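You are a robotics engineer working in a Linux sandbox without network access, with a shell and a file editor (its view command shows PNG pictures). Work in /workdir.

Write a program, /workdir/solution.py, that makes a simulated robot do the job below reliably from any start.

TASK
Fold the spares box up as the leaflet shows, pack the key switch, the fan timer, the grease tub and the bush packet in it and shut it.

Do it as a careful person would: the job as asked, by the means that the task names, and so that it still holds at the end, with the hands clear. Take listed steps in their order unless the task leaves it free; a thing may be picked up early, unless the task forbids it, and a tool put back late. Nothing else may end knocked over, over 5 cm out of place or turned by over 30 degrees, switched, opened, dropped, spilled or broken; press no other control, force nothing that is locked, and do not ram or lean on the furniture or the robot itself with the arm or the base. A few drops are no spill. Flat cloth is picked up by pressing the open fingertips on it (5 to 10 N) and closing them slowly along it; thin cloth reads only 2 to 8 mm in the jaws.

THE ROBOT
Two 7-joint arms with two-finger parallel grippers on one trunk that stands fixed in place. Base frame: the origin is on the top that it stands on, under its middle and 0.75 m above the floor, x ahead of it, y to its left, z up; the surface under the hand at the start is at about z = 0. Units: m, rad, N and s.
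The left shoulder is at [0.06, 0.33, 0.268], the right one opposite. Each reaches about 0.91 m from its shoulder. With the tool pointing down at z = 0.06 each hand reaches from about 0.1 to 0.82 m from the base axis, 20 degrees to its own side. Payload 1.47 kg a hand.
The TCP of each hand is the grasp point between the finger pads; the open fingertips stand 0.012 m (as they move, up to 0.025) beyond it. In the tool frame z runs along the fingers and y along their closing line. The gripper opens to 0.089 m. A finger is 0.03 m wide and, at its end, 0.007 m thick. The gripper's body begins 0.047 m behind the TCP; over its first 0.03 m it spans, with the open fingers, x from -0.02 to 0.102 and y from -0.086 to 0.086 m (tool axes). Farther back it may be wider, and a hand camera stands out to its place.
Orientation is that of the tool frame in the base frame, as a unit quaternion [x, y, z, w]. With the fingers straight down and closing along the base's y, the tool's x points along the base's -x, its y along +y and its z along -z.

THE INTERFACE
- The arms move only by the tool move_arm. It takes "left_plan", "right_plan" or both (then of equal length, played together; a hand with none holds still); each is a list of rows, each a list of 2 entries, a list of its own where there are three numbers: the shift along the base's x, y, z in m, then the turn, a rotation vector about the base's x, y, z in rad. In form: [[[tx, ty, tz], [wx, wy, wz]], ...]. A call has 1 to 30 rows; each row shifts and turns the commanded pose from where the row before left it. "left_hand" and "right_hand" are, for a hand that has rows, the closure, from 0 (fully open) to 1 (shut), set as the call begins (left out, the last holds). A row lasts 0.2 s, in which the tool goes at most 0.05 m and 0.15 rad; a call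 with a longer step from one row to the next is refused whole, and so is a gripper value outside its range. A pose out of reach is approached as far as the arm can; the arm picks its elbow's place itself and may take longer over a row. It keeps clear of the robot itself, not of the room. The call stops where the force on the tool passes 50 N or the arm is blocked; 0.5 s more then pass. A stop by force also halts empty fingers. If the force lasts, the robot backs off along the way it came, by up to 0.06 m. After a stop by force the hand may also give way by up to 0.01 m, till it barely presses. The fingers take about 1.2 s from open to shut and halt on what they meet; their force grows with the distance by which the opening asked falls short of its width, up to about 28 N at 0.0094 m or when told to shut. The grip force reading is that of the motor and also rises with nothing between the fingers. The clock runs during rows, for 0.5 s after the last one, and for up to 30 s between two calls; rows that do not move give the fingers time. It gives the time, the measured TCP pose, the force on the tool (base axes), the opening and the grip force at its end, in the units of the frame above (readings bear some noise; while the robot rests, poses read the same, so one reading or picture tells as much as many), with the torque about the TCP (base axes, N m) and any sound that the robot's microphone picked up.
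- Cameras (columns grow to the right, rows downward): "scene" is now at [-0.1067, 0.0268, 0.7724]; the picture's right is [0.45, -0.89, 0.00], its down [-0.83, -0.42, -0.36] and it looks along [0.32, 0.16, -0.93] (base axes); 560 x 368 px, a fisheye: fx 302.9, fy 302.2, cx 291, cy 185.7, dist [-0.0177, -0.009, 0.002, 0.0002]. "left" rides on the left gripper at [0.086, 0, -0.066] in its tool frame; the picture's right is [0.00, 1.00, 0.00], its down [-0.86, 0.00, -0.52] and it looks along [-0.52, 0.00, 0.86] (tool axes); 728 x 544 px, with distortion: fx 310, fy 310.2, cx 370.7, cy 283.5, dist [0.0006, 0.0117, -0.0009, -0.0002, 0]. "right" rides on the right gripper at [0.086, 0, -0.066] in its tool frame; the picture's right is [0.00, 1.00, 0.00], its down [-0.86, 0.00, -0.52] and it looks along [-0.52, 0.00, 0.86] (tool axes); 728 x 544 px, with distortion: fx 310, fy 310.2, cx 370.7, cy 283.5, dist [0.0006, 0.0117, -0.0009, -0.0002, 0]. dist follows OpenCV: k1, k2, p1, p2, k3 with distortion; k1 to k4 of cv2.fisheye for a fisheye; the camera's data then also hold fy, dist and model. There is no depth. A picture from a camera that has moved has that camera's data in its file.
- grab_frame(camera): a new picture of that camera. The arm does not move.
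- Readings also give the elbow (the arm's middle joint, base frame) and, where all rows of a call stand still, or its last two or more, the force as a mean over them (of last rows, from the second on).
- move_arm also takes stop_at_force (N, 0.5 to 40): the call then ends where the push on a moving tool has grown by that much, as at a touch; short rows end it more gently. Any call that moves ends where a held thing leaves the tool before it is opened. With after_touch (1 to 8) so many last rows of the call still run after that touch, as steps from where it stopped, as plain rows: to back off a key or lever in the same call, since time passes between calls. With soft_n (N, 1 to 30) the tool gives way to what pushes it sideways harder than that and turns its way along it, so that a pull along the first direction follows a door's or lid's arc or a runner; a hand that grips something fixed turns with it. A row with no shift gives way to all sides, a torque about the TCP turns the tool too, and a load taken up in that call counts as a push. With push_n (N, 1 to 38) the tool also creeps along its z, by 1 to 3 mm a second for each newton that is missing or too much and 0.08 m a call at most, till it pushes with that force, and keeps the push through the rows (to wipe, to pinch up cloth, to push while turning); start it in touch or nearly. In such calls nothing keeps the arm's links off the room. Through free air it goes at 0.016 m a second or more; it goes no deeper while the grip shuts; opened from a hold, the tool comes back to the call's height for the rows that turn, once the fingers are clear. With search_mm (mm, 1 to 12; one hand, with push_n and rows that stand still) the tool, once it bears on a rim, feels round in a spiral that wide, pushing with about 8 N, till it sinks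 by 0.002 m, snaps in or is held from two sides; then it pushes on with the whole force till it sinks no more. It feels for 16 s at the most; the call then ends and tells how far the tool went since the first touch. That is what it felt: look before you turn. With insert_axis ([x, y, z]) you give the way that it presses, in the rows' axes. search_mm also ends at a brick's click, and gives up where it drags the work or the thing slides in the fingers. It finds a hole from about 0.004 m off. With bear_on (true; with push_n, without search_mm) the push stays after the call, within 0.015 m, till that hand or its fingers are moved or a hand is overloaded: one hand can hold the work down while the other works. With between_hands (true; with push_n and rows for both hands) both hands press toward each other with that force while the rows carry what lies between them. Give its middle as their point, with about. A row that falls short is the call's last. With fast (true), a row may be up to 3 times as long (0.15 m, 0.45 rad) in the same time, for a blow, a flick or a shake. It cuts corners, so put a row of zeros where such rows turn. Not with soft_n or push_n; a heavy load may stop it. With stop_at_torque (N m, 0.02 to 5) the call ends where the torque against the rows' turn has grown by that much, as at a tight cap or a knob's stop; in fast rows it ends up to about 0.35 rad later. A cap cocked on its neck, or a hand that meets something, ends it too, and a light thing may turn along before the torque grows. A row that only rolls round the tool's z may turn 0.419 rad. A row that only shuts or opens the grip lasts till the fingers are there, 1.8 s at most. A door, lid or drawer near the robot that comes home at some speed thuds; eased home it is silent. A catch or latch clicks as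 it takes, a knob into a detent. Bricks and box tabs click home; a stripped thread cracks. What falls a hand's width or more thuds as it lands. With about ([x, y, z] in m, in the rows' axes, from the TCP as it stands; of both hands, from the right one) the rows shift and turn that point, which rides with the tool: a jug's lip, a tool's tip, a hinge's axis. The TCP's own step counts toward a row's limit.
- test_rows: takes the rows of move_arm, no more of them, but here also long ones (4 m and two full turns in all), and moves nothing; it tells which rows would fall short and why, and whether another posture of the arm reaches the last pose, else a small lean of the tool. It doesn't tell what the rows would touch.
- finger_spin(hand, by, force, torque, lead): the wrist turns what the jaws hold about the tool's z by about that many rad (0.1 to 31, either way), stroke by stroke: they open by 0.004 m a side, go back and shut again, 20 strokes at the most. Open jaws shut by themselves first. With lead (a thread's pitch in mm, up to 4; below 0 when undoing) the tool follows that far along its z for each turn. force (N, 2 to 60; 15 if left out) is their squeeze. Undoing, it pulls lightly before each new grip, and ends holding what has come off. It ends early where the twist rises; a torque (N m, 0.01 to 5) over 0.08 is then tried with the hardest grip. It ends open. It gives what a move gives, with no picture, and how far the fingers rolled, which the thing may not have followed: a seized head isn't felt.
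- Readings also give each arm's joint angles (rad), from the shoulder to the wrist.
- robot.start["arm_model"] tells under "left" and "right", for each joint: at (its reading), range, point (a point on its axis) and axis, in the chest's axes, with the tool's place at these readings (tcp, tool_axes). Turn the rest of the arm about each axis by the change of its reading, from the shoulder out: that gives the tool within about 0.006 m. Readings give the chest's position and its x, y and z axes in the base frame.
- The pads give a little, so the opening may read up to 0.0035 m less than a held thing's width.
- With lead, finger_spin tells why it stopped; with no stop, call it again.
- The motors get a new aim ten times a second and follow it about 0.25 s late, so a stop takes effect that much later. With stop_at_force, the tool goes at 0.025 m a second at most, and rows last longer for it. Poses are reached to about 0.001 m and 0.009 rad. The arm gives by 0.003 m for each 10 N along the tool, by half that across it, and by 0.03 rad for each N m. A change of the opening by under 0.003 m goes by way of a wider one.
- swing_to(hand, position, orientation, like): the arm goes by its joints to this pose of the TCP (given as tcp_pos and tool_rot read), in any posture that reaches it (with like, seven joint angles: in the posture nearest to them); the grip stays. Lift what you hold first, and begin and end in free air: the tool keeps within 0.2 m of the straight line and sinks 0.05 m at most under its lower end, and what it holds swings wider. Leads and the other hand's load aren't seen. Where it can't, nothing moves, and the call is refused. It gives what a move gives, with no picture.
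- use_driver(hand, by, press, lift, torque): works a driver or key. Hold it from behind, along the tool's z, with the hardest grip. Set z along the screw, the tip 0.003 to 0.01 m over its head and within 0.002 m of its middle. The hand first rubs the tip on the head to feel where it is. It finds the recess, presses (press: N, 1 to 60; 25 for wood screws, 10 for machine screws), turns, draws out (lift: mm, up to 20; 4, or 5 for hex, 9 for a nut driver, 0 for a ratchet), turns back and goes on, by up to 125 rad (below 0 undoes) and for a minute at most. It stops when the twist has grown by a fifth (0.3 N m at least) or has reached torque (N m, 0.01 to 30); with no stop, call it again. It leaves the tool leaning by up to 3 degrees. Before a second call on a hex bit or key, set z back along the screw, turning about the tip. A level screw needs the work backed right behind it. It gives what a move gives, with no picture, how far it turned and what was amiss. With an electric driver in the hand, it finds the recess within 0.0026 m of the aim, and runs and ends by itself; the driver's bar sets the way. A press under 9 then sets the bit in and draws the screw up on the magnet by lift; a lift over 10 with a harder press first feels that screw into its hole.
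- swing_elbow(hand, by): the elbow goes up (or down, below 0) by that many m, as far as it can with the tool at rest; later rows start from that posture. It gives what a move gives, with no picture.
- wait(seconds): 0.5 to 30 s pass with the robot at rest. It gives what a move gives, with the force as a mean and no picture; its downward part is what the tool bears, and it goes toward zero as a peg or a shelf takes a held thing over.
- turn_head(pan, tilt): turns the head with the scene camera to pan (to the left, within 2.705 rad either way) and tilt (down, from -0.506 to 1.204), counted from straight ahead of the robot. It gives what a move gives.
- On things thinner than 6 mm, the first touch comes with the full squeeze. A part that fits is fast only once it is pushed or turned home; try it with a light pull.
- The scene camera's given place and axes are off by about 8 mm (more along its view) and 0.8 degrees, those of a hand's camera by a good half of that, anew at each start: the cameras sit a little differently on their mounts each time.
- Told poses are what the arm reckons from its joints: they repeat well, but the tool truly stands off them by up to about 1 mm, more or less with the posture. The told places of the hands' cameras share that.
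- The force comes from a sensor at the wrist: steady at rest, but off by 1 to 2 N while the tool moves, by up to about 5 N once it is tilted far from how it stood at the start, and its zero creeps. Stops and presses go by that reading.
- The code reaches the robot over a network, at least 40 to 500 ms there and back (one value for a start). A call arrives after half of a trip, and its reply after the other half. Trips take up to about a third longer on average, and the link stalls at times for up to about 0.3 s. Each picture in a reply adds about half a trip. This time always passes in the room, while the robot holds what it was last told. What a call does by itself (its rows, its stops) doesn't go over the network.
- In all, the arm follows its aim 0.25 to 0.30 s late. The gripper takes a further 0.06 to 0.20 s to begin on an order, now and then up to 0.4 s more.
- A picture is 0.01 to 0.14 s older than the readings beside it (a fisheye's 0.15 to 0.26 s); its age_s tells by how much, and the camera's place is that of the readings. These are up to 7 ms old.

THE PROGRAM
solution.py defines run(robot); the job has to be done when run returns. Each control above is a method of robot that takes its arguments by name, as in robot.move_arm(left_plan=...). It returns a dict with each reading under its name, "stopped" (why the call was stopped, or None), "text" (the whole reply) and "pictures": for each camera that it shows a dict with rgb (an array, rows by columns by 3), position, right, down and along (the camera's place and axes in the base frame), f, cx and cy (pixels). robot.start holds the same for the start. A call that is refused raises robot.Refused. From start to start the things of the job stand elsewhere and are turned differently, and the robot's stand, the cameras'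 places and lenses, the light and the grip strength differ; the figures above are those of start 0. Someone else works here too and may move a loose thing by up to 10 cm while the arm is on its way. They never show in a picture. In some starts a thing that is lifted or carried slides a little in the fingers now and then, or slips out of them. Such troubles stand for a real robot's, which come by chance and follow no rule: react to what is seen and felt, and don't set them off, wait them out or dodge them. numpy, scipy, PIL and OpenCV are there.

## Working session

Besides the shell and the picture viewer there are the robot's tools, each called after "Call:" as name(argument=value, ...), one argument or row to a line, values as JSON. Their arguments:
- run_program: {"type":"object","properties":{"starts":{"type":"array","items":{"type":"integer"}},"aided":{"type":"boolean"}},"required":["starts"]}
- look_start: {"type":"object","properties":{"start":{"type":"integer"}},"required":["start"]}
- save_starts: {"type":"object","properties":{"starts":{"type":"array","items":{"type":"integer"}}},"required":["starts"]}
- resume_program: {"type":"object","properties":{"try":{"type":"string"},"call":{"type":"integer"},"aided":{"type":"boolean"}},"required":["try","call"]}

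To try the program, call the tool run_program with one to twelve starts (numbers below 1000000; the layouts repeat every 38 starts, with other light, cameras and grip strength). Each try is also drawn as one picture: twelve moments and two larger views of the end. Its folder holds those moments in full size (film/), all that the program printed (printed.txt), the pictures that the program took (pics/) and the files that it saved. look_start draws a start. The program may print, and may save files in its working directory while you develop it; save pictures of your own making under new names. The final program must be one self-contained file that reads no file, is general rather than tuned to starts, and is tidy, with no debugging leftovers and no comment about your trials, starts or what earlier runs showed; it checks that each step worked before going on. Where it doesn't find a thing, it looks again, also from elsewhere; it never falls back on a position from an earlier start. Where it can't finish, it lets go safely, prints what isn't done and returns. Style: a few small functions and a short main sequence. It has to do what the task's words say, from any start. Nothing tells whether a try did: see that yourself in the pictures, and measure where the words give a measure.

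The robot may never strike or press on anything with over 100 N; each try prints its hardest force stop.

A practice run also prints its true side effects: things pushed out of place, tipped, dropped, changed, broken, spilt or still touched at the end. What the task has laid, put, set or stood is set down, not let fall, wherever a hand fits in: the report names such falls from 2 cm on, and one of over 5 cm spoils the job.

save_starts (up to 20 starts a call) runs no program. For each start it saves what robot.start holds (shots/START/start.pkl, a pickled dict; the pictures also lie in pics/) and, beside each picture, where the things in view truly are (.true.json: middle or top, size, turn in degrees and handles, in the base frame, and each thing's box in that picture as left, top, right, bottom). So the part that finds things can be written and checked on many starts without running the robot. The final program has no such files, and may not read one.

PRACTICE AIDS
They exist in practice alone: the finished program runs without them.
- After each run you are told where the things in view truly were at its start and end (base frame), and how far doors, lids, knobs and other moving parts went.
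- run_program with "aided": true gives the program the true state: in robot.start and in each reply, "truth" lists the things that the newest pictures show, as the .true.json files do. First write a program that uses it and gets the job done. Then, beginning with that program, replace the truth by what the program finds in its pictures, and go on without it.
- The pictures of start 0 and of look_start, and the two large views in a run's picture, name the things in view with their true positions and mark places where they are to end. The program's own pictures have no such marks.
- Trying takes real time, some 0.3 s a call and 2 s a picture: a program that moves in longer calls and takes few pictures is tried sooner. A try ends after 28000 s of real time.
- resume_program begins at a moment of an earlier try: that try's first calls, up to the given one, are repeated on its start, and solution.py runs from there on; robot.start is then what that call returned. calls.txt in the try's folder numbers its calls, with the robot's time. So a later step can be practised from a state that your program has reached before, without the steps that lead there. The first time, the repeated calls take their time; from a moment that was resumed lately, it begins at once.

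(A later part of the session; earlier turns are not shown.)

Call:
run_program(
  starts=[0,1,3,7,9,15,21,23,26,29,31,33],
  aided=true,
)

```text
start 0: the program ran to its end; ended at 290 s after 161 calls; force stops 0; side effects: none; picture: runs/041_start0/film.png
truly, at the start (base frame, m): spares box middle [0.213, -0.179, 0.002], turned 167.0 degrees; key switch middle [0.248, 0.241, 0.022], turned -175.0 degrees; spares box inside top [0.213, -0.18, 0.003], turned 167.0 degrees; fan timer middle [0.271, 0.153, 0.024], turned -175.0 degrees; grease tub middle [0.176, 0.139, 0.022], turned -175.0 degrees; bush packet middle [0.152, 0.228, 0.019], turned -85.0 degrees; box leaflet middle [0.591, -0.155, 0.133], turned -86.0 degrees; spares box left front ear middle [0.341, -0.109, 0.002], turned to -0.0 degrees (shut 90.0, open 0.0); spares box left side middle [0.319, -0.203, 0.002], turned to 0.0 degrees (shut 90.0, open 0.0); spares box inner wall middle [0.246, -0.037, 0.002], turned to 0.0 degrees (shut 90.0, open 0.0); spares box wall top middle [0.24, -0.062, 0.002], turned to -0.0 degrees (shut 90.0, open 0.0); spares box front wall middle [0.234, -0.087, 0.002], turned to -0.0 degrees (shut 90.0, open 0.0); spares tray middle [0.217, 0.188, 0.007], turned -175.0 degrees; spares box left back ear middle [0.298, -0.295, 0.002], turned to 0.0 degrees (shut 90.0, open 0.0); rim cap middle [0.442, 0.235, 0.645], turned -90.0 degrees; rim cap middle [0.442, 0.28, 0.645], turned -90.0 degrees
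truly, at the end (base frame, m): spares box middle [0.301, -0.128, 0.002], turned 178.0 degrees; key switch middle [0.241, -0.138, 0.017], turned -92.0 degrees; spares box inside top [0.301, -0.129, 0.003], turned 178.0 degrees; fan timer middle [0.294, -0.166, 0.019], turned 178.0 degrees; grease tub middle [0.296, -0.109, 0.017], turned -132.0 degrees; bush packet middle [0.152, 0.228, 0.019], turned -85.0 degrees; spares tray middle [0.217, 0.188, 0.007], turned -175.0 degrees; spares box right front ear middle [0.196, -0.027, 0.002], turned to 0.1 degrees (shut 90.0, open 0.0); spares box inner wall middle [0.306, 0.018, 0.002], turned to 0.0 degrees (shut 90.0, open 0.0); spares box wall top middle [0.305, -0.007, 0.002], turned to -0.0 degrees (shut 90.0, open 0.0); spares box front wall middle [0.305, -0.033, 0.002], turned to 0.1 degrees (shut 90.0, open 0.0); spares box right side middle [0.192, -0.124, 0.002], turned to 0.1 degrees (shut 90.0, open 0.0); spares box left front ear middle [0.414, -0.035, 0.002], turned to 0.1 degrees (shut 90.0, open 0.0)
truly, parts that move: spares box left front ear turns from 90 (shut) to 0 (open) degrees: -0 at the start, -0 to 0.1 on the way, 0.1 at the end; spares box left side turns from 90 (shut) to 0 (open) degrees: 0 at the start, 0 to 0.1 on the way, 0 at the end; spares box inner wall turns from 90 (shut) to 0 (open) degrees: 0 at the start, 0 to 0.1 on the way, 0 at the end; spares box wall top turns from 90 (shut) to 0 (open) degrees: -0 at the start, -0.1 to -0 on the way, -0 at the end; spares box front wall turns from 90 (shut) to 0 (open) degrees: -0 at the start, -0 to 0.1 on the way, 0.1 at the end; spares box left back ear turns from 90 (shut) to 0 (open) degrees: 0 at the start, 0 to 0.2 on the way, 0.2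 at the end; spares box right front ear turns from 90 (shut) to 0 (open) degrees: -0 at the start, -0 to 0.1 on the way, 0.1 at the end; spares box back wall turns from 90 (shut) to 0 (open) degrees: -0 at the start, -0 to -0 on the way, 0 at the end

start 1: the program ran to its end; ended at 408 s after 198 calls; force stops 0; side effects: none; picture: runs/041_start1/film.png
truly, at the start (base frame, m): spares box middle [0.203, 0.147, 0.002], turned 160.0 degrees; key switch middle [0.154, 0.594, 0.022], turned -81.0 degrees; spares box inside top [0.203, 0.145, 0.003], turned 160.0 degrees; fan timer middle [0.241, 0.622, 0.024], turned -81.0 degrees; grease tub middle [0.26, 0.529, 0.022], turned -81.0 degrees; bush packet middle [0.173, 0.499, 0.019], turned 9.0 degrees; spares tray middle [0.209, 0.567, 0.007], turned -81.0 degrees; spares box left side middle [0.306, 0.11, 0.002], turned to 0.0 degrees (shut 90.0, open 0.0); rim cap middle [0.442, 0.07, 0.645], turned -90.0 degrees; spares box left back ear middle [0.275, 0.022, 0.002], turned to 0.0 degrees (shut 90.0, open 0.0); rim cap middle [0.442, 0.025, 0.645], turned -90.0 degrees; rim cap middle [0.442, -0.02, 0.645], turned -90.0 degrees; spares box left front ear middle [0.339, 0.201, 0.002], turned to -0.0 degrees (shut 90.0, open 0.0); box leaflet middle [0.58, 0.241, 0.133], turned -90.0 degrees; fan vane middle [0.442, 0.14, 0.655], turned 0.0 degrees; spinner nut middle [0.522, 0.125, 0.649], turned -90.0 degrees
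truly, at the end (base frame, m): spares box middle [0.286, 0.177, 0.002], turned 178.0 degrees; key switch middle [0.226, 0.165, 0.017], turned 89.0 degrees; spares box inside top [0.286, 0.175, 0.003], turned 178.0 degrees; fan timer middle [0.278, 0.14, 0.019], turned -88.0 degrees; grease tub middle [0.281, 0.193, 0.017], turned -68.0 degrees; bush packet middle [0.336, 0.161, 0.014], turned 88.0 degrees; spares box lid middle [0.279, -0.006, 0.002], turned to -0.0 degrees (shut 90.0, open 0.0); spares box front wall middle [0.289, 0.271, 0.002], turned to 0.2 degrees (shut 90.0, open 0.0); spares box back wall middle [0.282, 0.082, 0.002], turned to 0.0 degrees (shut 90.0, open 0.0); spares box wall top middle [0.29, 0.297, 0.002], turned to -0.1 degrees (shut 90.0, open 0.0); spares box inner wall middle [0.291, 0.322, 0.002], turned to 0.2 degrees (shut 90.0, open 0.0); spares box left lid wing middle [0.378, -0.013, 0.002], turned to 0.1 degrees (shut 90.0, open 0.0); spares box right lid wing middle [0.18, -0.006, 0.002], turned to 0.1 degrees (shut 90.0, open 0.0); spares box lid flap middle [0.276, -0.091, 0.002], turned to 0.0 degrees (shut 90.0, open 0.0); spares box left front ear middle [0.398, 0.27, 0.002], turned to 0.1 degrees (shut 90.0, open 0.0); spares box right front ear middle [0.18, 0.277, 0.002], turned to 0.1 degrees (shut 90.0, open 0.0)
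truly, parts that move: spares box left side turns from 90 (shut) to 0 (open) degrees: 0 at the start, 0 to 0.1 on the way, 0.1 at the end; spares box left back ear turns from 90 (shut) to 0 (open) degrees: 0 at the start, 0 to 0.1 on the way, 0.1 at the end; spares box left front ear turns from 90 (shut) to 0 (open) degrees: -0 at the start, -0 to 0.1 on the way, 0.1 at the end; spares box back wall turns from 90 (shut) to 0 (open) degrees: -0 at the start, -0 to -0 on the way, 0 at the end; spares box left lid wing turns from 90 (shut) to 0 (open) degrees: 0 at the start, 0 to 0.1 on the way, 0.1 at the end; spares box front wall turns from 90 (shut) to 0 (open) degrees: -0 at the start, -0 to 0.2 on the way, 0.2 at the end; spares box lid turns from 90 (shut) to 0 (open) degrees: 0 at the start, 0 to 0 on the way, -0 at the end; spares box wall top turns from 90 (shut) to 0 (open) degrees: -0 at the start, -0.1 to -0 on the way, -0.1 at the end

start 3: the program ran to its end; ended at 318 s after 158 calls; force stops 0; side effects: none; picture: runs/041_start3/film.png
truly, at the start (base frame, m): spares box middle [0.221, -0.109, 0.002], turned 142.0 degrees; key switch middle [0.323, 0.34, 0.022], turned 168.0 degrees; spares box inside top [0.22, -0.111, 0.003], turned 142.0 degrees; fan timer middle [0.319, 0.249, 0.024], turned 168.0 degrees; grease tub middle [0.225, 0.264, 0.022], turned 168.0 degrees; bush packet middle [0.228, 0.356, 0.019], turned -102.0 degrees; spares box inner wall middle [0.311, 0.005, 0.002], turned to 0.0 degrees (shut 90.0, open 0.0); spares tray middle [0.279, 0.298, 0.007], turned 168.0 degrees; spares box left front ear middle [0.366, -0.101, 0.002], turned to -0.0 degrees (shut 90.0, open 0.0); spares box wall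 top middle [0.295, -0.015, 0.002], turned to -0.0 degrees (shut 90.0, open 0.0); box leaflet middle [0.577, -0.153, 0.133], turned -88.0 degrees; spares box front wall middle [0.279, -0.035, 0.002], turned to -0.0 degrees (shut 90.0, open 0.0); fan vane middle [0.442, -0.02, 0.655], turned 0.0 degrees; fan vane middle [0.442, 0.05, 0.655], turned 0.0 degrees; spares box left side middle [0.307, -0.177, 0.002], turned to 0.0 degrees (shut 90.0, open 0.0); fan vane middle [0.442, -0.09, 0.655], turned 0.0 degrees
truly, at the end (base frame, m): spares box middle [0.289, -0.03, 0.002], turned 178.0 degrees; key switch middle [0.23, -0.042, 0.017], turned -92.0 degrees; spares box inside top [0.289, -0.032, 0.003], turned 178.0 degrees; fan timer middle [0.283, -0.068, 0.019], turned 177.0 degrees; grease tub middle [0.285, -0.012, 0.017], turned -150.0 degrees; bush packet middle [0.228, 0.356, 0.019], turned -102.0 degrees; spares tray middle [0.279, 0.298, 0.007], turned 168.0 degrees; spares box inner wall middle [0.295, 0.116, 0.002], turned to 0.1 degrees (shut 90.0, open 0.0); spares box wall top middle [0.294, 0.09, 0.002], turned to -0.0 degrees (shut 90.0, open 0.0); spares box right front ear middle [0.184, 0.071, 0.002], turned to 0.1 degrees (shut 90.0, open 0.0); spares box front wall middle [0.293, 0.064, 0.002], turned to 0.1 degrees (shut 90.0, open 0.0); spares box left front ear middle [0.402, 0.062, 0.002], turned to 0.1 degrees (shut 90.0, open 0.0); spares box right side middle [0.18, -0.026, 0.002], turned to 0.2 degrees (shut 90.0, open 0.0)
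truly, parts that move: spares box inner wall turns from 90 (shut) to 0 (open) degrees: 0 at the start, 0 to 0.1 on the way, 0.1 at the end; spares box left front ear turns from 90 (shut) to 0 (open) degrees: -0 at the start, -0 to 0.1 on the way, 0.1 at the end; spares box wall top turns from 90 (shut) to 0 (open) degrees: -0 at the start, -0.1 to -0 on the way, -0 at the end; spares box front wall turns from 90 (shut) to 0 (open) degrees: -0 at the start, -0.1 to 0.1 on the way, 0.1 at the end; spares box left side turns from 90 (shut) to 0 (open) degrees: 0 at the start, 0 to 0.1 on the way, 0.1 at the end; spares box right front ear turns from 90 (shut) to 0 (open) degrees: -0 at the start, -0 to 0.1 on the way, 0.1 at the end; spares box right side turns from 90 (shut) to 0 (open) degrees: 0 at the start, 0 to 0.2 on the way, 0.2 at the end; spares box back wall turns from 90 (shut) to 0 (open) degrees: -0 at the start, -0 to -0 on the way, 0 at the end

start 7: the program ran to its end; ended at 522 s after 263 calls; force stops 0; side effects: none; picture: runs/041_start7/film.png
truly, at the start (base frame, m): spares box middle [0.192, -0.145, 0.002], turned -100.0 degrees; key switch middle [0.311, 0.335, 0.022], turned -163.0 degrees; spares box inside top [0.193, -0.145, 0.003], turned -100.0 degrees; fan timer middle [0.351, 0.253, 0.024], turned -163.0 degrees; grease tub middle [0.262, 0.221, 0.022], turned -163.0 degrees; bush packet middle [0.219, 0.302, 0.019], turned -73.0 degrees; box leaflet middle [0.607, -0.035, 0.133], turned -92.0 degrees; spares box left lid wing middle [0.392, -0.08, 0.002], turned to 0.0 degrees (shut 90.0, open 0.0); spares box left back ear middle [0.303, -0.054, 0.002], turned to 0.0 degrees (shut 90.0, open 0.0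); spares box lid flap middle [0.455, -0.192, 0.002], turned to 0.0 degrees (shut 90.0, open 0.0); spares box lid middle [0.372, -0.177, 0.002], turned to 0.0 degrees (shut 90.0, open 0.0); spares box left side middle [0.211, -0.038, 0.002], turned to 0.0 degrees (shut 90.0, open 0.0); spares box back wall middle [0.285, -0.161, 0.002], turned to -0.0 degrees (shut 90.0, open 0.0); spares tray middle [0.292, 0.277, 0.007], turned -163.0 degrees; spares box right lid wing middle [0.358, -0.275, 0.002], turned to 0.0 degrees (shut 90.0, open 0.0); fan head tray middle [0.56, -0.02, 0.645], turned -90.0 degrees
truly, at the end (base frame, m): spares box middle [0.301, -0.045, 0.002], turned -179.0 degrees; key switch middle [0.244, -0.056, 0.017], turned -89.0 degrees; spares box inside top [0.302, -0.047, 0.003], turned -179.0 degrees; fan timer middle [0.295, -0.084, 0.019], turned -85.0 degrees; grease tub middle [0.298, -0.03, 0.017], turned -148.0 degrees; bush packet middle [0.353, -0.055, 0.014], turned -89.0 degrees; spares box lid middle [0.305, -0.228, 0.002], turned to -0.0 degrees (shut 90.0, open 0.0); spares box front wall middle [0.3, 0.049, 0.002], turned to 0.1 degrees (shut 90.0, open 0.0); spares box back wall middle [0.303, -0.139, 0.002], turned to 0.0 degrees (shut 90.0, open 0.0); spares box wall top middle [0.299, 0.075, 0.002], turned to -0.1 degrees (shut 90.0, open 0.0); spares box inner wall middle [0.299, 0.1, 0.002], turned to 0.1 degrees (shut 90.0, open 0.0); spares box right lid wing middle [0.206, -0.233, 0.002], turned to 0.1 degrees (shut 90.0, open 0.0); spares box left lid wing middle [0.404, -0.229, 0.002], turned to 0.1 degrees (shut 90.0, open 0.0); spares box lid flap middle [0.307, -0.313, 0.002], turned to 0.0 degrees (shut 90.0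, open 0.0); spares box left front ear middle [0.409, 0.054, 0.002], turned to 0.0 degrees (shut 90.0, open 0.0); spares box right front ear middle [0.191, 0.05, 0.002], turned to 0.0 degrees (shut 90.0, open 0.0)
truly, parts that move: spares box left lid wing turns from 90 (shut) to 0 (open) degrees: 0 at the start, 0 to 0.1 on the way, 0.1 at the end; spares box left back ear turns from 90 (shut) to 0 (open) degrees: 0 at the start, 0 to 0.1 on the way, 0.1 at the end; spares box lid flap turns from 90 (shut) to 0 (open) degrees: 0 at the start, 0 to 0.1 on the way, 0 at the end; spares box lid turns from 90 (shut) to 0 (open) degrees: 0 at the start, 0 to 0 on the way, -0 at the end; spares box left side turns from 90 (shut) to 0 (open) degrees: 0 at the start, -0.1 to 0.1 on the way, 0.1 at the end; spares box back wall turns from 90 (shut) to 0 (open) degrees: -0 at the start, -0 to -0 on the way, 0 at the end; spares box right lid wing turns from 90 (shut) to 0 (open) degrees: 0 at the start, 0 to 0.1 on the way, 0.1 at the end; spares box left front ear turns from 90 (shut) to 0 (open) degrees: -0 at the start, -0 to 0.1 on the way, 0 at the end

start 9: the program ran to its end; ended at 332 s after 173 calls; force stops 0; side effects: none; picture: runs/041_start9/film.png
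truly, at the start (base frame, m): spares box middle [0.197, -0.093, 0.002], turned -55.0 degrees; key switch middle [0.314, 0.282, 0.022], turned 70.0 degrees; spares box inside top [0.198, -0.092, 0.003], turned -55.0 degrees; fan timer middle [0.224, 0.299, 0.024], turned 70.0 degrees; grease tub middle [0.252, 0.39, 0.022], turned 70.0 degrees; bush packet middle [0.343, 0.375, 0.019], turned 160.0 degrees; spares box lid flap middle [0.417, 0.059, 0.002], turned to 0.0 degrees (shut 90.0, open 0.0); spares box lid middle [0.348, 0.011, 0.002], turned to 0.0 degrees (shut 90.0, open 0.0); box leaflet middle [0.597, 0.117, 0.133], turned -92.0 degrees; spares box right lid wing middle [0.406, -0.069, 0.002], turned to 0.0 degrees (shut 90.0, open 0.0); spares box left lid wing middle [0.294, 0.094, 0.002], turned to 0.0 degrees (shut 90.0, open 0.0); spares box back wall middle [0.274, -0.04, 0.002], turned to -0.0 degrees (shut 90.0, open 0.0); spares box right back ear middle [0.336, -0.13, 0.002], turned to 0.0 degrees (shut 90.0, open 0.0); spares box left back ear middle [0.212, 0.05, 0.002], turned to 0.0 degrees (shut 90.0, open 0.0); spares tray middle [0.279, 0.332, 0.007], turned 70.0 degrees; fan vane middle [0.442, 0.01, 0.655], turned 0.0 degrees
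truly, at the end (base frame, m): spares box middle [0.309, 0.004, 0.002], turned -178.0 degrees; key switch middle [0.251, -0.012, 0.017], turned 89.0 degrees; spares box inside top [0.31, 0.002, 0.003], turned -178.0 degrees; fan timer middle [0.304, -0.034, 0.019], turned -179.0 degrees; grease tub middle [0.252, 0.39, 0.022], turned 70.0 degrees; bush packet middle [0.343, 0.375, 0.019], turned 160.0 degrees; spares tray middle [0.279, 0.332, 0.007], turned 70.0 degrees; spares box inner wall middle [0.304, 0.149, 0.002], turned to 0.1 degrees (shut 90.0, open 0.0); spares box wall top middle [0.305, 0.124, 0.002], turned to -0.0 degrees (shut 90.0, open 0.0); spares box front wall middle [0.306, 0.098, 0.002], turned to 0.1 degrees (shut 90.0, open 0.0); spares box right front ear middle [0.197, 0.096, 0.002], turned to 0.1 degrees (shut 90.0, open 0.0); spares box left front ear middle [0.415, 0.104, 0.002], turned to 0.0 degrees (shut 90.0, open 0.0); spares box right side middle [0.2, 0.0, 0.002], turned to 0.1 degrees (shut 90.0, open 0.0); spares box left side middle [0.419, 0.007, 0.002], turned to 0.1 degrees (shut 90.0, open 0.0); box leaflet middle [0.609, 0.117, 0.133], turned -89.0 degrees
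truly, parts that move: spares box lid flap turns from 90 (shut) to 0 (open) degrees: 0 at the start, 0 to 0.1 on the way, 0 at the end; spares box lid turns from 90 (shut) to 0 (open) degrees: 0 at the start, 0 to 0 on the way, -0 at the end; spares box right lid wing turns from 90 (shut) to 0 (open) degrees: 0 at the start, -0.1 to 0.1 on the way, 0.1 at the end; spares box left lid wing turns from 90 (shut) to 0 (open) degrees: 0 at the start, 0 to 0.2 on the way, 0.2 at the end; spares box back wall turns from 90 (shut) to 0 (open) degrees: -0 at the start, -0 to -0 on the way, 0 at the end; spares box right back ear turns from 90 (shut) to 0 (open) degrees: 0 at the start, 0 to 0.1 on the way, 0.1 at the end; spares box left back ear turns from 90 (shut) to 0 (open) degrees: 0 at the start, -0.1 to 0.1 on the way, 0.1 at the end; spares box left side turns from 90 (shut) to 0 (open) degrees: 0 at the start, 0 to 0.1 on the way, 0.1 at the end

start 15: the program ran to its end; ended at 321 s after 177 calls; force stops 0; side effects: none; picture: runs/041_start15/film.png
truly, at the start (base frame, m): spares box middle [0.142, -0.171, 0.002], turned -103.0 degrees; key switch middle [0.258, 0.062, 0.022], turned 83.0 degrees; spares box inside top [0.144, -0.172, 0.003], turned -103.0 degrees; fan timer middle [0.167, 0.058, 0.024], turned 83.0 degrees; grease tub middle [0.173, 0.153, 0.022], turned 83.0 degrees; bush packet middle [0.264, 0.159, 0.019], turned 173.0 degrees; spares box lid flap middle [0.403, -0.232, 0.002], turned to 0.0 degrees (shut 90.0, open 0.0); box leaflet middle [0.623, -0.216, 0.133], turned -93.0 degrees; spares box lid middle [0.321, -0.213, 0.002], turned to 0.0 degrees (shut 90.0, open 0.0); spares tray middle [0.212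, 0.103, 0.007], turned 83.0 degrees; fan vane middle [0.442, -0.26, 0.655], turned 0.0 degrees; fan vane middle [0.442, -0.19, 0.655], turned 0.0 degrees; rim cap middle [0.442, -0.33, 0.645], turned -90.0 degrees; spares box right lid wing middle [0.301, -0.31, 0.002], turned to 0.0 degrees (shut 90.0, open 0.0); spares box left lid wing middle [0.346, -0.117, 0.002], turned to 0.0 degrees (shut 90.0, open 0.0); spinner nut middle [0.522, -0.275, 0.649], turned -90.0 degrees
truly, at the end (base frame, m): spares box middle [0.318, -0.201, 0.002], turned -179.0 degrees; key switch middle [0.26, -0.212, 0.017], turned 90.0 degrees; spares box inside top [0.318, -0.203, 0.003], turned -179.0 degrees; fan timer middle [0.312, -0.24, 0.019], turned 94.0 degrees; grease tub middle [0.314, -0.183, 0.017], turned 130.0 degrees; bush packet middle [0.369, -0.211, 0.014], turned -89.0 degrees; spares box lid middle [0.322, -0.385, 0.002], turned to -0.0 degrees (shut 90.0, open 0.0); spares box front wall middle [0.316, -0.107, 0.002], turned to 0.1 degrees (shut 90.0, open 0.0); spares box back wall middle [0.32, -0.296, 0.002], turned to 0.0 degrees (shut 90.0, open 0.0); spares box wall top middle [0.316, -0.081, 0.002], turned to -0.0 degrees (shut 90.0, open 0.0); spares box inner wall middle [0.315, -0.056, 0.002], turned to 0.1 degrees (shut 90.0, open 0.0); spares box left lid wing middle [0.421, -0.386, 0.002], turned to 0.1 degrees (shut 90.0, open 0.0); spares box right lid wing middle [0.223, -0.389, 0.002], turned to 0.1 degrees (shut 90.0, open 0.0); spares box lid flap middle [0.324, -0.469, 0.002], turned to 0.1 degrees (shut 90.0, open 0.0); spares box right front ear middle [0.207, -0.107, 0.002], turned to 0.1 degrees (shut 90.0, open 0.0); spares box left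 front ear middle [0.425, -0.103, 0.002], turned to 0.1 degrees (shut 90.0, open 0.0)
truly, parts that move: spares box lid flap turns from 90 (shut) to 0 (open) degrees: 0 at the start, 0 to 0.1 on the way, 0.1 at the end; spares box lid turns from 90 (shut) to 0 (open) degrees: 0 at the start, 0 to 0 on the way, -0 at the end; spares box right lid wing turns from 90 (shut) to 0 (open) degrees: 0 at the start, 0 to 0.1 on the way, 0.1 at the end; spares box left lid wing turns from 90 (shut) to 0 (open) degrees: 0 at the start, 0 to 0.1 on the way, 0.1 at the end; spares box back wall turns from 90 (shut) to 0 (open) degrees: -0 at the start, -0 to -0 on the way, 0 at the end; spares box right back ear turns from 90 (shut) to 0 (open) degrees: 0 at the start, 0 to 0.1 on the way, 0.1 at the end; spares box left back ear turns from 90 (shut) to 0 (open) degrees: 0 at the start, 0 to 0.1 on the way, 0.1 at the end; spares box right side turns from 90 (shut) to 0 (open) degrees: 0 at the start, 0 to 0.1 on the way, 0.1 at the end

start 21: the program ran to its end; ended at 337 s after 177 calls; force stops 0; side effects: none; picture: runs/041_start21/film.png
truly, at the start (base frame, m): spares box middle [0.225, 0.11, 0.002], turned -132.0 degrees; key switch middle [0.238, 0.579, 0.022], turned -173.0 degrees; spares box inside top [0.226, 0.109, 0.003], turned -132.0 degrees; fan timer middle [0.264, 0.492, 0.024], turned -173.0 degrees; grease tub middle [0.17, 0.476, 0.022], turned -173.0 degrees; bush packet middle [0.142, 0.563, 0.019], turned -83.0 degrees; box leaflet middle [0.579, 0.194, 0.133], turned -82.0 degrees; spares box left lid wing middle [0.429, 0.059, 0.003], turned to -0.0 degrees (shut 90.0, open 0.0); spares box lid flap middle [0.423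, -0.069, 0.004], turned to 0.0 degrees (shut 90.0, open 0.0); spares box lid middle [0.361, -0.013, 0.003], turned to 0.4 degrees (shut 90.0, open 0.0); spares box left back ear middle [0.367, 0.128, 0.002], turned to -0.0 degrees (shut 90.0, open 0.0); rim cap middle [0.442, 0.025, 0.645], turned -90.0 degrees; rim cap middle [0.442, 0.07, 0.645], turned -90.0 degrees; rim cap middle [0.442, -0.02, 0.645], turned -90.0 degrees; spares box back wall middle [0.295, 0.047, 0.002], turned to 0.3 degrees (shut 90.0, open 0.0); spinner nut middle [0.522, 0.125, 0.649], turned -90.0 degrees
truly, at the end (base frame, m): spares box middle [0.276, 0.18, 0.002], turned -178.0 degrees; key switch middle [0.217, 0.168, 0.017], turned -88.0 degrees; spares box inside top [0.276, 0.178, 0.003], turned -178.0 degrees; fan timer middle [0.272, 0.138, 0.019], turned -179.0 degrees; grease tub middle [0.27, 0.199, 0.017], turned -156.0 degrees; bush packet middle [0.326, 0.171, 0.014], turned -88.0 degrees; spares box lid middle [0.283, -0.003, 0.002], turned to -0.0 degrees (shut 90.0, open 0.0); spares box front wall middle [0.272, 0.274, 0.002], turned to 0.2 degrees (shut 90.0, open 0.0); spares box back wall middle [0.28, 0.086, 0.002], turned to 0.0 degrees (shut 90.0, open 0.0); spares box wall top middle [0.271, 0.3, 0.002], turned to -0.0 degrees (shut 90.0, open 0.0); spares box inner wall middle [0.27, 0.326, 0.002], turned to 0.1 degrees (shut 90.0, open 0.0); spares box right lid wing middle [0.185, -0.01, 0.002], turned to 0.1 degrees (shut 90.0, open 0.0); spares box left lid wing middle [0.382, -0.002, 0.002], turned to 0.2 degrees (shut 90.0, open 0.0); spares box lid flap middle [0.287, -0.087, 0.002], turned to 0.0 degrees (shut 90.0, open 0.0); spares box left front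 ear middle [0.381, 0.281, 0.002], turned to 0.1 degrees (shut 90.0, open 0.0); spares box right front ear middle [0.163, 0.272, 0.002], turned to 0.1 degrees (shut 90.0, open 0.0)
truly, parts that move: spares box left lid wing turns from 90 (shut) to 0 (open) degrees: -0 at the start, -0 to 0.2 on the way, 0.2 at the end; spares box lid flap turns from 90 (shut) to 0 (open) degrees: 0 at the start, 0 to 3.5 on the way, 0 at the end; spares box lid turns from 90 (shut) to 0 (open) degrees: 0.4 at the start, 0 to 0.4 on the way, -0 at the end; spares box left back ear turns from 90 (shut) to 0 (open) degrees: -0 at the start, -0.1 to 0.1 on the way, 0.1 at the end; spares box back wall turns from 90 (shut) to 0 (open) degrees: 0.3 at the start, 0 to 0.3 on the way, 0 at the end; spares box right back ear turns from 90 (shut) to 0 (open) degrees: -0 at the start, -0 to 0.3 on the way, 0.3 at the end; spares box right lid wing turns from 90 (shut) to 0 (open) degrees: -0 at the start, -0.1 to 0.1 on the way, 0.1 at the end; spares box left side turns from 90 (shut) to 0 (open) degrees: 0 at the start, 0 to 0.1 on the way, 0.1 at the end

start 23: the program ran to its end; ended at 237 s after 125 calls; force stops 0; side effects: none; picture: runs/041_start23/film.png
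truly, at the start (base frame, m): spares box middle [0.189, -0.158, 0.002], turned -62.0 degrees; key switch middle [0.23, 0.217, 0.022], turned 17.0 degrees; spares box inside top [0.19, -0.157, 0.003], turned -62.0 degrees; fan timer middle [0.189, 0.299, 0.024], turned 17.0 degrees; grease tub middle [0.278, 0.332, 0.022], turned 17.0 degrees; bush packet middle [0.321, 0.251, 0.019], turned 107.0 degrees; box leaflet middle [0.586, -0.001, 0.133], turned -83.0 degrees; spares box lid flap middle [0.426, -0.033, 0.002], turned to 0.0 degrees (shut 90.0, open 0.0); spares box lid middle [0.351, -0.072, 0.002], turned to 0.0 degrees (shut 90.0, open 0.0); spares box left lid wing middle [0.307, 0.017, 0.002], turned to 0.0 degrees (shut 90.0, open 0.0); spares box right lid wing middle [0.399, -0.158, 0.002], turned to 0.0 degrees (shut 90.0, open 0.0); fan head tray middle [0.56, -0.02, 0.645], turned -90.0 degrees; fan vane middle [0.442, 0.05, 0.655], turned 0.0 degrees; spares box back wall middle [0.272, -0.114, 0.002], turned to -0.0 degrees (shut 90.0, open 0.0); fan vane middle [0.442, -0.02, 0.655], turned 0.0 degrees; spares box left back ear middle [0.221, -0.017, 0.002], turned to 0.0 degrees (shut 90.0, open 0.0)
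truly, at the end (base frame, m): spares box middle [0.304, -0.036, 0.002], turned -178.0 degrees; key switch middle [0.248, -0.05, 0.017], turned 92.0 degrees; spares box inside top [0.304, -0.038, 0.003], turned -178.0 degrees; fan timer middle [0.189, 0.299, 0.024], turned 17.0 degrees; grease tub middle [0.278, 0.332, 0.022], turned 17.0 degrees; bush packet middle [0.321, 0.251, 0.019], turned 107.0 degrees; spares tray middle [0.248, 0.276, 0.007], turned 17.0 degrees; spares box inner wall middle [0.3, 0.109, 0.002], turned to 0.1 degrees (shut 90.0, open 0.0); spares box right front ear middle [0.192, 0.057, 0.002], turned to 0.1 degrees (shut 90.0, open 0.0); spares box wall top middle [0.3, 0.084, 0.002], turned to -0.0 degrees (shut 90.0, open 0.0); spares box front wall middle [0.301, 0.058, 0.002], turned to 0.2 degrees (shut 90.0, open 0.0); spares box left front ear middle [0.41, 0.064, 0.002], turned to 0.0 degrees (shut 90.0, open 0.0); spares box right side middle [0.195, -0.04, 0.002], turned to 0.1 degrees (shut 90.0, open 0.0); spares box left side middle [0.413, -0.033, 0.002], turned to 0.1 degrees (shut 90.0, open 0.0)
truly, parts that move: spares box lid flap turns from 90 (shut) to 0 (open) degrees: 0 at the start, 0 to 0.1 on the way, 0 at the end; spares box lid turns from 90 (shut) to 0 (open) degrees: 0 at the start, 0 to 0 on the way, -0 at the end; spares box left lid wing turns from 90 (shut) to 0 (open) degrees: 0 at the start, 0 to 0.1 on the way, 0.1 at the end; spares box right lid wing turns from 90 (shut) to 0 (open) degrees: 0 at the start, -0.1 to 0.1 on the way, 0.1 at the end; spares box back wall turns from 90 (shut) to 0 (open) degrees: -0 at the start, -0 to -0 on the way, 0 at the end; spares box left back ear turns from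 90 (shut) to 0 (open) degrees: 0 at the start, 0 to 0.2 on the way, 0.1 at the end; spares box left side turns from 90 (shut) to 0 (open) degrees: 0 at the start, 0 to 0.2 on the way, 0.1 at the end; spares box right back ear turns from 90 (shut) to 0 (open) degrees: 0 at the start, 0 to 0.1 on the way, 0.1 at the end

start 26: the program ran to its end; ended at 238 s after 121 calls; force stops 0; side effects: none; picture: runs/041_start26/film.png
truly, at the start (base frame, m): spares box middle [0.179, -0.105, 0.002], turned -61.0 degrees; key switch middle [0.197, 0.196, 0.022], turned -6.0 degrees; spares box inside top [0.181, -0.104, 0.003], turned -61.0 degrees; fan timer middle [0.191, 0.287, 0.024], turned -6.0 degrees; grease tub middle [0.286, 0.283, 0.022], turned -6.0 degrees; bush packet middle [0.294, 0.192, 0.019], turned 84.0 degrees; box leaflet middle [0.595, -0.042, 0.133], turned -90.0 degrees; spares box lid flap middle [0.414, 0.023, 0.002], turned to 0.0 degrees (shut 90.0, open 0.0); spares box right lid wing middle [0.39, -0.103, 0.002], turned to 0.0 degrees (shut 90.0, open 0.0); spares box lid middle [0.34, -0.017, 0.002], turned to 0.0 degrees (shut 90.0, open 0.0); spares box left lid wing middle [0.295, 0.071, 0.002], turned to 0.0 degrees (shut 90.0, open 0.0); spares box right back ear middle [0.313, -0.156, 0.002], turned to 0.0 degrees (shut 90.0, open 0.0); spares box back wall middle [0.262, -0.06, 0.002], turned to -0.0 degrees (shut 90.0, open 0.0); spares box left back ear middle [0.209, 0.036, 0.002], turned to 0.0 degrees (shut 90.0, open 0.0); fan head tray middle [0.56, -0.02, 0.645], turned -90.0 degrees; fan vane middle [0.442, -0.02, 0.655], turned 0.0 degrees
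truly, at the end (base frame, m): spares box middle [0.308, -0.085, 0.002], turned -179.0 degrees; key switch middle [0.252, -0.097, 0.017], turned 91.0 degrees; spares box inside top [0.308, -0.086, 0.003], turned -179.0 degrees; fan timer middle [0.191, 0.287, 0.024], turned -6.0 degrees; grease tub middle [0.286, 0.283, 0.022], turned -6.0 degrees; bush packet middle [0.294, 0.192, 0.019], turned 84.0 degrees; spares tray middle [0.237, 0.243, 0.007], turned -6.0 degrees; spares box inner wall middle [0.305, 0.061, 0.002], turned to 0.0 degrees (shut 90.0, open 0.0); spares box right front ear middle [0.197, 0.01, 0.002], turned to 0.0 degrees (shut 90.0, open 0.0); spares box wall top middle [0.306, 0.035, 0.002], turned to -0.0 degrees (shut 90.0, open 0.0); spares box front wall middle [0.306, 0.009, 0.002], turned to 0.1 degrees (shut 90.0, open 0.0); spares box left front ear middle [0.415, 0.014, 0.002], turned to 0.5 degrees (shut 90.0, open 0.0); spares box right side middle [0.199, -0.087, 0.002], turned to 0.1 degrees (shut 90.0, open 0.0)
truly, parts that move: spares box lid flap turns from 90 (shut) to 0 (open) degrees: 0 at the start, 0 to 0.1 on the way, 0 at the end; spares box right lid wing turns from 90 (shut) to 0 (open) degrees: 0 at the start, -0.2 to 0.1 on the way, 0.1 at the end; spares box lid turns from 90 (shut) to 0 (open) degrees: 0 at the start, 0 to 0.1 on the way, -0 at the end; spares box left lid wing turns from 90 (shut) to 0 (open) degrees: 0 at the start, 0 to 0.2 on the way, 0.2 at the end; spares box right back ear turns from 90 (shut) to 0 (open) degrees: 0 at the start, 0 to 0.1 on the way, 0.1 at the end; spares box back wall turns from 90 (shut) to 0 (open) degrees: -0 at the start, -0.1 to -0 on the way, 0 at the end; spares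 box left back ear turns from 90 (shut) to 0 (open) degrees: 0 at the start, 0 to 0.1 on the way, 0 at the end; spares box left side turns from 90 (shut) to 0 (open) degrees: 0 at the start, -0.2 to 0 on the way, 0 at the end

start 29: the program ran to its end; ended at 236 s after 113 calls; force stops 0; side effects: none; picture: runs/041_start29/film.png
truly, at the start (base frame, m): spares box middle [0.129, -0.16, 0.002], turned -88.0 degrees; key switch middle [0.305, 0.176, 0.022], turned 165.0 degrees; spares box inside top [0.131, -0.16, 0.003], turned -88.0 degrees; fan timer middle [0.297, 0.085, 0.024], turned 165.0 degrees; grease tub middle [0.204, 0.104, 0.022], turned 165.0 degrees; bush packet middle [0.21, 0.195, 0.019], turned -105.0 degrees; spares box left lid wing middle [0.312, -0.055, 0.002], turned to 0.0 degrees (shut 90.0, open 0.0); spares box lid middle [0.312, -0.154, 0.002], turned to 0.0 degrees (shut 90.0, open 0.0); spares tray middle [0.259, 0.136, 0.007], turned 165.0 degrees; box leaflet middle [0.535, -0.149, 0.133], turned -102.0 degrees; spares box left back ear middle [0.219, -0.048, 0.002], turned to 0.0 degrees (shut 90.0, open 0.0); rim cap middle [0.392, 0.185, 0.645], turned -90.0 degrees; rim cap middle [0.392, 0.14, 0.645], turned -90.0 degrees; spares box lid flap middle [0.396, -0.152, 0.002], turned to 0.0 degrees (shut 90.0, open 0.0); spares box back wall middle [0.223, -0.157, 0.002], turned to -0.0 degrees (shut 90.0, open 0.0); rim cap middle [0.392, 0.23, 0.645], turned -90.0 degrees
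truly, at the end (base frame, m): spares box middle [0.245, -0.191, 0.002], turned 180.0 degrees; key switch middle [0.305, 0.176, 0.022], turned 165.0 degrees; spares box inside top [0.245, -0.193, 0.003], turned 180.0 degrees; fan timer middle [0.297, 0.085, 0.024], turned 165.0 degrees; grease tub middle [0.204, 0.104, 0.022], turned 165.0 degrees; bush packet middle [0.21, 0.195, 0.019], turned -105.0 degrees; spares box back wall middle [0.244, -0.285, 0.002], turned to 0.0 degrees (shut 90.0, open 0.0); spares box left side middle [0.354, -0.192, 0.002], turned to 0.0 degrees (shut 90.0, open 0.0); spares box front wall middle [0.245, -0.097, 0.002], turned to -0.0 degrees (shut 90.0, open 0.0); spares box right side middle [0.135, -0.19, 0.002], turned to 0.0 degrees (shut 90.0, open 0.0); spares box left back ear middle [0.353, -0.285, 0.002], turned to 0.2 degrees (shut 90.0, open 0.0); spares box lid flap middle [0.243, -0.459, 0.002], turned to 0.1 degrees (shut 90.0, open 0.0); spares box right back ear middle [0.135, -0.284, 0.002], turned to 0.0 degrees (shut 90.0, open 0.0); spares box wall top middle [0.245, -0.071, 0.002], turned to -0.1 degrees (shut 90.0, open 0.0); spares box left front ear middle [0.354, -0.095, 0.002], turned to 0.1 degrees (shut 90.0, open 0.0); blue work shorts middle [0.341, -0.605, 0.029], its own corners (two of the hem, then the upper outer ends) [[0.306, -0.651, 0.002], [0.403, -0.64, 0.001], [0.408, -0.646, 0.035], [0.341, -0.692, 0.001]], the middle of its top edge [0.429, -0.593, 0.055], 24% lying open
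truly, parts that move: spares box left lid wing turns from 90 (shut) to 0 (open) degrees: 0 at the start, 0 to 0.3 on the way, 0.1 at the end; spares box lid turns from 90 (shut) to 0 (open) degrees: 0 at the start, 0 to 0 on the way, -0 at the end; spares box left back ear turns from 90 (shut) to 0 (open) degrees: 0 at the start, 0 to 0.2 on the way, 0.2 at the end; spares box lid flap turns from 90 (shut) to 0 (open) degrees: 0 at the start, 0 to 0.1 on the way, 0.1 at the end; spares box back wall turns from 90 (shut) to 0 (open) degrees: -0 at the start, -0 to -0 on the way, 0 at the end; spares box right lid wing turns from 90 (shut) to 0 (open) degrees: 0 at the start, -0.1 to 0.2 on the way, 0.2 at the end; spares box left side turns from 90 (shut) to 0 (open) degrees: 0 at the start, 0 to 0 on the way, 0 at the end; spares box right back ear turns from 90 (shut) to 0 (open) degrees: 0 at the start, 0 to 0 on the way, 0 at the end

start 31: the program ran to its end; ended at 330 s after 175 calls; force stops 0; side effects: none; picture: runs/041_start31/film.png
truly, at the start (base frame, m): spares box middle [0.165, -0.098, 0.002], turned -119.0 degrees; key switch middle [0.279, 0.314, 0.022], turned -178.0 degrees; spares box inside top [0.166, -0.099, 0.003], turned -119.0 degrees; fan timer middle [0.297, 0.225, 0.024], turned -178.0 degrees; grease tub middle [0.203, 0.217, 0.022], turned -178.0 degrees; bush packet middle [0.182, 0.306, 0.019], turned -88.0 degrees; box leaflet middle [0.608, -0.017, 0.133], turned -90.0 degrees; spares box left lid wing middle [0.375, -0.102, 0.002], turned to 0.0 degrees (shut 90.0, open 0.0); spares box left back ear middle [0.3, -0.048, 0.002], turned to 0.0 degrees (shut 90.0, open 0.0); spares box left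 side middle [0.218, -0.003, 0.002], turned to 0.0 degrees (shut 90.0, open 0.0); spares box lid middle [0.325, -0.187, 0.002], turned to 0.0 degrees (shut 90.0, open 0.0); spares tray middle [0.246, 0.263, 0.007], turned -178.0 degrees; spares box back wall middle [0.247, -0.144, 0.002], turned to -0.0 degrees (shut 90.0, open 0.0); spares box lid flap middle [0.399, -0.228, 0.002], turned to 0.0 degrees (shut 90.0, open 0.0); spares box left front ear middle [0.133, 0.044, 0.002], turned to -0.0 degrees (shut 90.0, open 0.0); fan vane middle [0.442, 0.05, 0.655], turned 0.0 degrees
truly, at the end (base frame, m): spares box middle [0.301, -0.055, 0.002], turned -179.0 degrees; key switch middle [0.241, -0.067, 0.017], turned -88.0 degrees; spares box inside top [0.301, -0.056, 0.003], turned -179.0 degrees; fan timer middle [0.296, -0.092, 0.019], turned -179.0 degrees; grease tub middle [0.294, -0.037, 0.017], turned -133.0 degrees; bush packet middle [0.182, 0.306, 0.019], turned -88.0 degrees; spares tray middle [0.246, 0.263, 0.007], turned -178.0 degrees; spares box inner wall middle [0.298, 0.091, 0.002], turned to 0.1 degrees (shut 90.0, open 0.0); spares box right front ear middle [0.19, 0.04, 0.002], turned to 0.1 degrees (shut 90.0, open 0.0); spares box wall top middle [0.298, 0.065, 0.002], turned to -0.1 degrees (shut 90.0, open 0.0); spares box front wall middle [0.299, 0.04, 0.002], turned to 0.2 degrees (shut 90.0, open 0.0); spares box left front ear middle [0.408, 0.044, 0.002], turned to 0.8 degrees (shut 90.0, open 0.0); spares box right side middle [0.192, -0.057, 0.002], turned to 0.1 degrees (shut 90.0, open 0.0)
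truly, parts that move: spares box left lid wing turns from 90 (shut) to 0 (open) degrees: 0 at the start, 0 to 0.1 on the way, 0.1 at the end; spares box left back ear turns from 90 (shut) to 0 (open) degrees: 0 at the start, 0 to 0.1 on the way, 0.1 at the end; spares box left side turns from 90 (shut) to 0 (open) degrees: 0 at the start, -0.1 to 0.1 on the way, 0.1 at the end; spares box lid turns from 90 (shut) to 0 (open) degrees: 0 at the start, 0 to 0 on the way, -0 at the end; spares box back wall turns from 90 (shut) to 0 (open) degrees: -0 at the start, -0.1 to -0 on the way, 0 at the end; spares box lid flap turns from 90 (shut) to 0 (open) degrees: 0 at the start, 0 to 0.1 on the way, 0 at the end; spares box left front ear turns from 90 (shut) to 0 (open) degrees: -0 at the start, -0 to 0.9 on the way, 0.8 at the end; spares box front wall turns from 90 (shut) to 0 (open) degrees: -0 at the start, -0 to 0.2 on the way, 0.2 at the end

start 33: the program ran to its end; ended at 314 s after 175 calls; force stops 0; side effects: none; picture: runs/041_start33/film.png
truly, at the start (base frame, m): spares box middle [0.23, -0.16, 0.002], turned 149.0 degrees; key switch middle [0.211, 0.1, 0.022], turned 13.0 degrees; spares box inside top [0.229, -0.161, 0.003], turned 149.0 degrees; fan timer middle [0.175, 0.184, 0.024], turned 13.0 degrees; grease tub middle [0.266, 0.211, 0.022], turned 13.0 degrees; bush packet middle [0.304, 0.128, 0.019], turned 103.0 degrees; box leaflet middle [0.582, -0.213, 0.133], turned -89.0 degrees; spares box left front ear middle [0.373, -0.132, 0.002], turned to -0.0 degrees (shut 90.0, open 0.0); spares tray middle [0.233, 0.157, 0.007], turned 13.0 degrees; spares box left side middle [0.324, -0.216, 0.002], turned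 to 0.0 degrees (shut 90.0, open 0.0); spares box inner wall middle [0.305, -0.035, 0.002], turned to 0.0 degrees (shut 90.0, open 0.0); spares box wall top middle [0.292, -0.057, 0.002], turned to -0.0 degrees (shut 90.0, open 0.0); spares box front wall middle [0.279, -0.079, 0.002], turned to -0.0 degrees (shut 90.0, open 0.0); spares box left back ear middle [0.276, -0.296, 0.002], turned to 0.0 degrees (shut 90.0, open 0.0); fan head tray middle [0.56, -0.07, 0.645], turned -90.0 degrees; fan vane middle [0.442, -0.14, 0.655], turned 0.0 degrees
truly, at the end (base frame, m): spares box middle [0.295, -0.153, 0.002], turned 179.0 degrees; key switch middle [0.237, -0.165, 0.017], turned 87.0 degrees; spares box inside top [0.295, -0.155, 0.003], turned 179.0 degrees; fan timer middle [0.288, -0.192, 0.019], turned 92.0 degrees; grease tub middle [0.292, -0.135, 0.017], turned 27.0 degrees; bush packet middle [0.346, -0.165, 0.014], turned 89.0 degrees; spares box lid middle [0.291, -0.337, 0.002], turned to -0.0 degrees (shut 90.0, open 0.0); spares box front wall middle [0.297, -0.059, 0.002], turned to 0.1 degrees (shut 90.0, open 0.0); spares box back wall middle [0.293, -0.248, 0.002], turned to 0.0 degrees (shut 90.0, open 0.0); spares box wall top middle [0.297, -0.033, 0.002], turned to -0.1 degrees (shut 90.0, open 0.0); spares box inner wall middle [0.298, -0.008, 0.002], turned to 0.1 degrees (shut 90.0, open 0.0); spares box left lid wing middle [0.39, -0.342, 0.002], turned to 0.1 degrees (shut 90.0, open 0.0); spares box right lid wing middle [0.192, -0.337, 0.002], turned to 0.1 degrees (shut 90.0, open 0.0); spares box lid flap middle [0.289, -0.421, 0.002], turned to 0.0 degrees (shut 90.0, open 0.0); spares box left front ear middle [0.406, -0.059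, 0.002], turned to 0.1 degrees (shut 90.0, open 0.0); spares box right front ear middle [0.188, -0.054, 0.002], turned to 0.0 degrees (shut 90.0, open 0.0)
truly, parts that move: spares box left front ear turns from 90 (shut) to 0 (open) degrees: -0 at the start, -0 to 0.1 on the way, 0.1 at the end; spares box left side turns from 90 (shut) to 0 (open) degrees: 0 at the start, 0 to 0.1 on the way, 0.1 at the end; spares box inner wall turns from 90 (shut) to 0 (open) degrees: 0 at the start, 0 to 0.1 on the way, 0.1 at the end; spares box wall top turns from 90 (shut) to 0 (open) degrees: -0 at the start, -0.1 to -0 on the way, -0.1 at the end; spares box front wall turns from 90 (shut) to 0 (open) degrees: -0 at the start, -0 to 0.1 on the way, 0.1 at the end; spares box left back ear turns from 90 (shut) to 0 (open) degrees: 0 at the start, 0 to 0.2 on the way, 0.2 at the end; spares box right front ear turns from 90 (shut) to 0 (open) degrees: -0 at the start, -0 to -0 on the way, 0 at the end; spares box right side turns from 90 (shut) to 0 (open) degrees: 0 at the start, 0 to 0.1 on the way, 0.1 at the end
```

```bash
cd /workdir; for d in runs/041_*; do echo "--- $d"; grep -E "==|NOT DONE|  >|Error" $d/log.txt | cut -c1-150 | awk '{printf "%s | ", $0} END {print ""}' | cut -c1-900; done
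```

```text
--- runs/041_start0
[78] == key switch t=134 | [93] == key switch t=164 | [114] == fan timer t=207 | [135] == grease tub t=242 | [155] == bush packet t=275 | [159]   > right hand out of reach, approached as far as the arm can: row 23 (row 23: the arm would meet the other arm; short by 0.03 m and 0.0 rad) | [160]   > right hand out of reach, approached as far as the arm can: row 4 (row 4: the arm would meet the other arm; short by 0.03 m and 0.0 rad) | [161]   > right hand out of reach, approached as far as the arm can: row 4 (row 4: the arm would meet the other arm; short by 0.03 m and 0.0 rad) | [161] NOT DONE a hand did not get to its place | 
--- runs/041_start1
[81] == key switch t=161 | [94]   > left hand out of reach, approached as far as the arm can: row 10 (row 10: joint 2, 4 at its end (1 is at the shoulder); short by 0.012 m and  | [95]   > left hand out of reach, approached as far as the arm can: row 4 (row 4: joint 2, 4 at its end (1 is at the shoulder); short by 0.006 m and 0. | [107] == key switch t=213 | [130] == fan timer t=264 | [153] == grease tub t=313 | [176] == bush packet t=360 | 
--- runs/041_start15
[96] == key switch t=176 | [115] == fan timer t=207 | [136] == grease tub t=242 | [157] == bush packet t=287 | 
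--- runs/041_start21
[82] == key switch t=157 | [105] == fan timer t=200 | [131] == grease tub t=247 | [154] == bush packet t=292 | 
--- runs/041_start23
[95] == key switch t=177 | [117] == fan timer t=219 | [123]   > right hand out of reach, approached as far as the arm can: row 27 (row 27: the arm would meet the other arm; short by 0.023 m and 0.0 rad) | [124]   > right hand out of reach, approached as far as the arm can: row 4 (row 4: the arm would meet the other arm; short by 0.019 m and 0.0 rad) | [125]   > right hand out of reach, approached as far as the arm can: row 4 (row 4: the arm would meet the other arm; short by 0.018 m and 0.0 rad) | [125] NOT DONE a hand did not get to its place | 
--- runs/041_start26
[92] == key switch t=179 | [113] == fan timer t=220 | [119]   > right hand out of reach, approached as far as the arm can: row 24 (row 24: the arm would meet the other arm; short by 0.038 m and 0.0 rad) | [120]   > right hand out of reach, approached as far as the arm can: row 3 (row 3: the arm would meet the other arm; short by 0.035 m and 0.0 rad) | [121]   > right hand out of reach, approached as far as the arm can: row 4 (row 4: the arm would meet the other arm; short by 0.03 m and 0.0 rad) | [121] NOT DONE a hand did not get to its place | 
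--- runs/041_start29
[111]   > left hand out of reach, approached as far as the arm can: row 8 (row 8: the arm would meet the other arm; short by 0.0 m and 0.349 rad) | [112]   > left hand out of reach, approached as far as the arm can: row 2 (row 2: the arm would meet the other arm; short by 0.0 m and 0.192 rad) | [113]   > left hand out of reach, approached as far as the arm can: row 2 (row 2: the arm would meet the other arm; short by 0.0 m and 0.192 rad) | [113] NOT DONE a hand did not get to its place | 
--- runs/041_start3
[81] == key switch t=157 | [104] == fan timer t=200 | [127] == grease tub t=245 | [150] == bush packet t=297 | [156]   > right hand out of reach, approached as far as the arm can: row 27 (row 27: the arm is stretched; short by 0.008 m and 0.0 rad) | [157]   > right hand out of reach, approached as far as the arm can: row 3 (row 3: the arm is stretched; short by 0.008 m and 0.0 rad) | [158]   > right hand out of reach, approached as far as the arm can: row 3 (row 3: the arm is stretched; short by 0.008 m and 0.0 rad) | [158] NOT DONE a hand did not get to its place | 
--- runs/041_start31
[81] == key switch t=148 | [98] == key switch t=174 | [121] == fan timer t=225 | [144] == grease tub t=266 | [167] == bush packet t=310 | [173]   > right hand out of reach, approached as far as the arm can: row 28 (row 28: the arm would meet the other arm; short by 0.03 m and 0.0 rad) | [174]   > right hand out of reach, approached as far as the arm can: row 4 (row 4: the arm would meet the other arm; short by 0.029 m and 0.0 rad) | [175]   > right hand out of reach, approached as far as the arm can: row 4 (row 4: the arm would meet the other arm; short by 0.029 m and 0.0 rad) | [175] NOT DONE a hand did not get to its place | 
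--- runs/041_start33
[92] == key switch t=162 | [112] == fan timer t=196 | [134] == grease tub t=241 | [154] == bush packet t=276 | 
--- runs/041_start7
[108] == key switch t=222 | [125] == key switch t=252 | [148] == fan timer t=296 | [161]   > stopped in row 2 (left hand): the held thing left the tool; the commanded pose is now the measured one | [169] == fan timer t=330 | [192] == grease tub t=375 | [215] == bush packet t=417 | [224]   > right hand out of reach, approached as far as the arm can: row 7 (row 7: the arm would meet the other arm; short by 0.0 m and 0.122 rad) | [232]   > stopped in row 1 (right hand): the held thing left the tool; the commanded pose is now the measured one | [239] == bush packet t=466 | [245]   > stopped in row 28 (left hand): the arm was blocked (arm near the other arm); the commanded pose is now the measured one | [246]   > right hand out of reach, approached as far as the arm can: row 4 (row 4: the arm would meet the other arm; short by 0.012 m and 0.0 rad) | 
--- runs/041_start9
[95] == key switch t=182 | [118] == fan timer t=220 | [124]   > stopped in row 25 (left hand): the arm was blocked (arm near the other arm); the commanded pose is now the measured one | [142] == fan timer t=266 | [165] == grease tub t=313 | [171]   > right hand out of reach, approached as far as the arm can: row 27 (row 27: the arm is stretched; short by 0.01 m and 0.0 rad) | [172]   > right hand out of reach, approached as far as the arm can: row 3 (row 3: the arm is stretched; short by 0.027 m and 0.0 rad) | [173]   > right hand out of reach, approached as far as the arm can: row 3 (row 3: the arm is stretched; short by 0.026 m and 0.0 rad) | [173] NOT DONE a hand did not get to its place | 
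```

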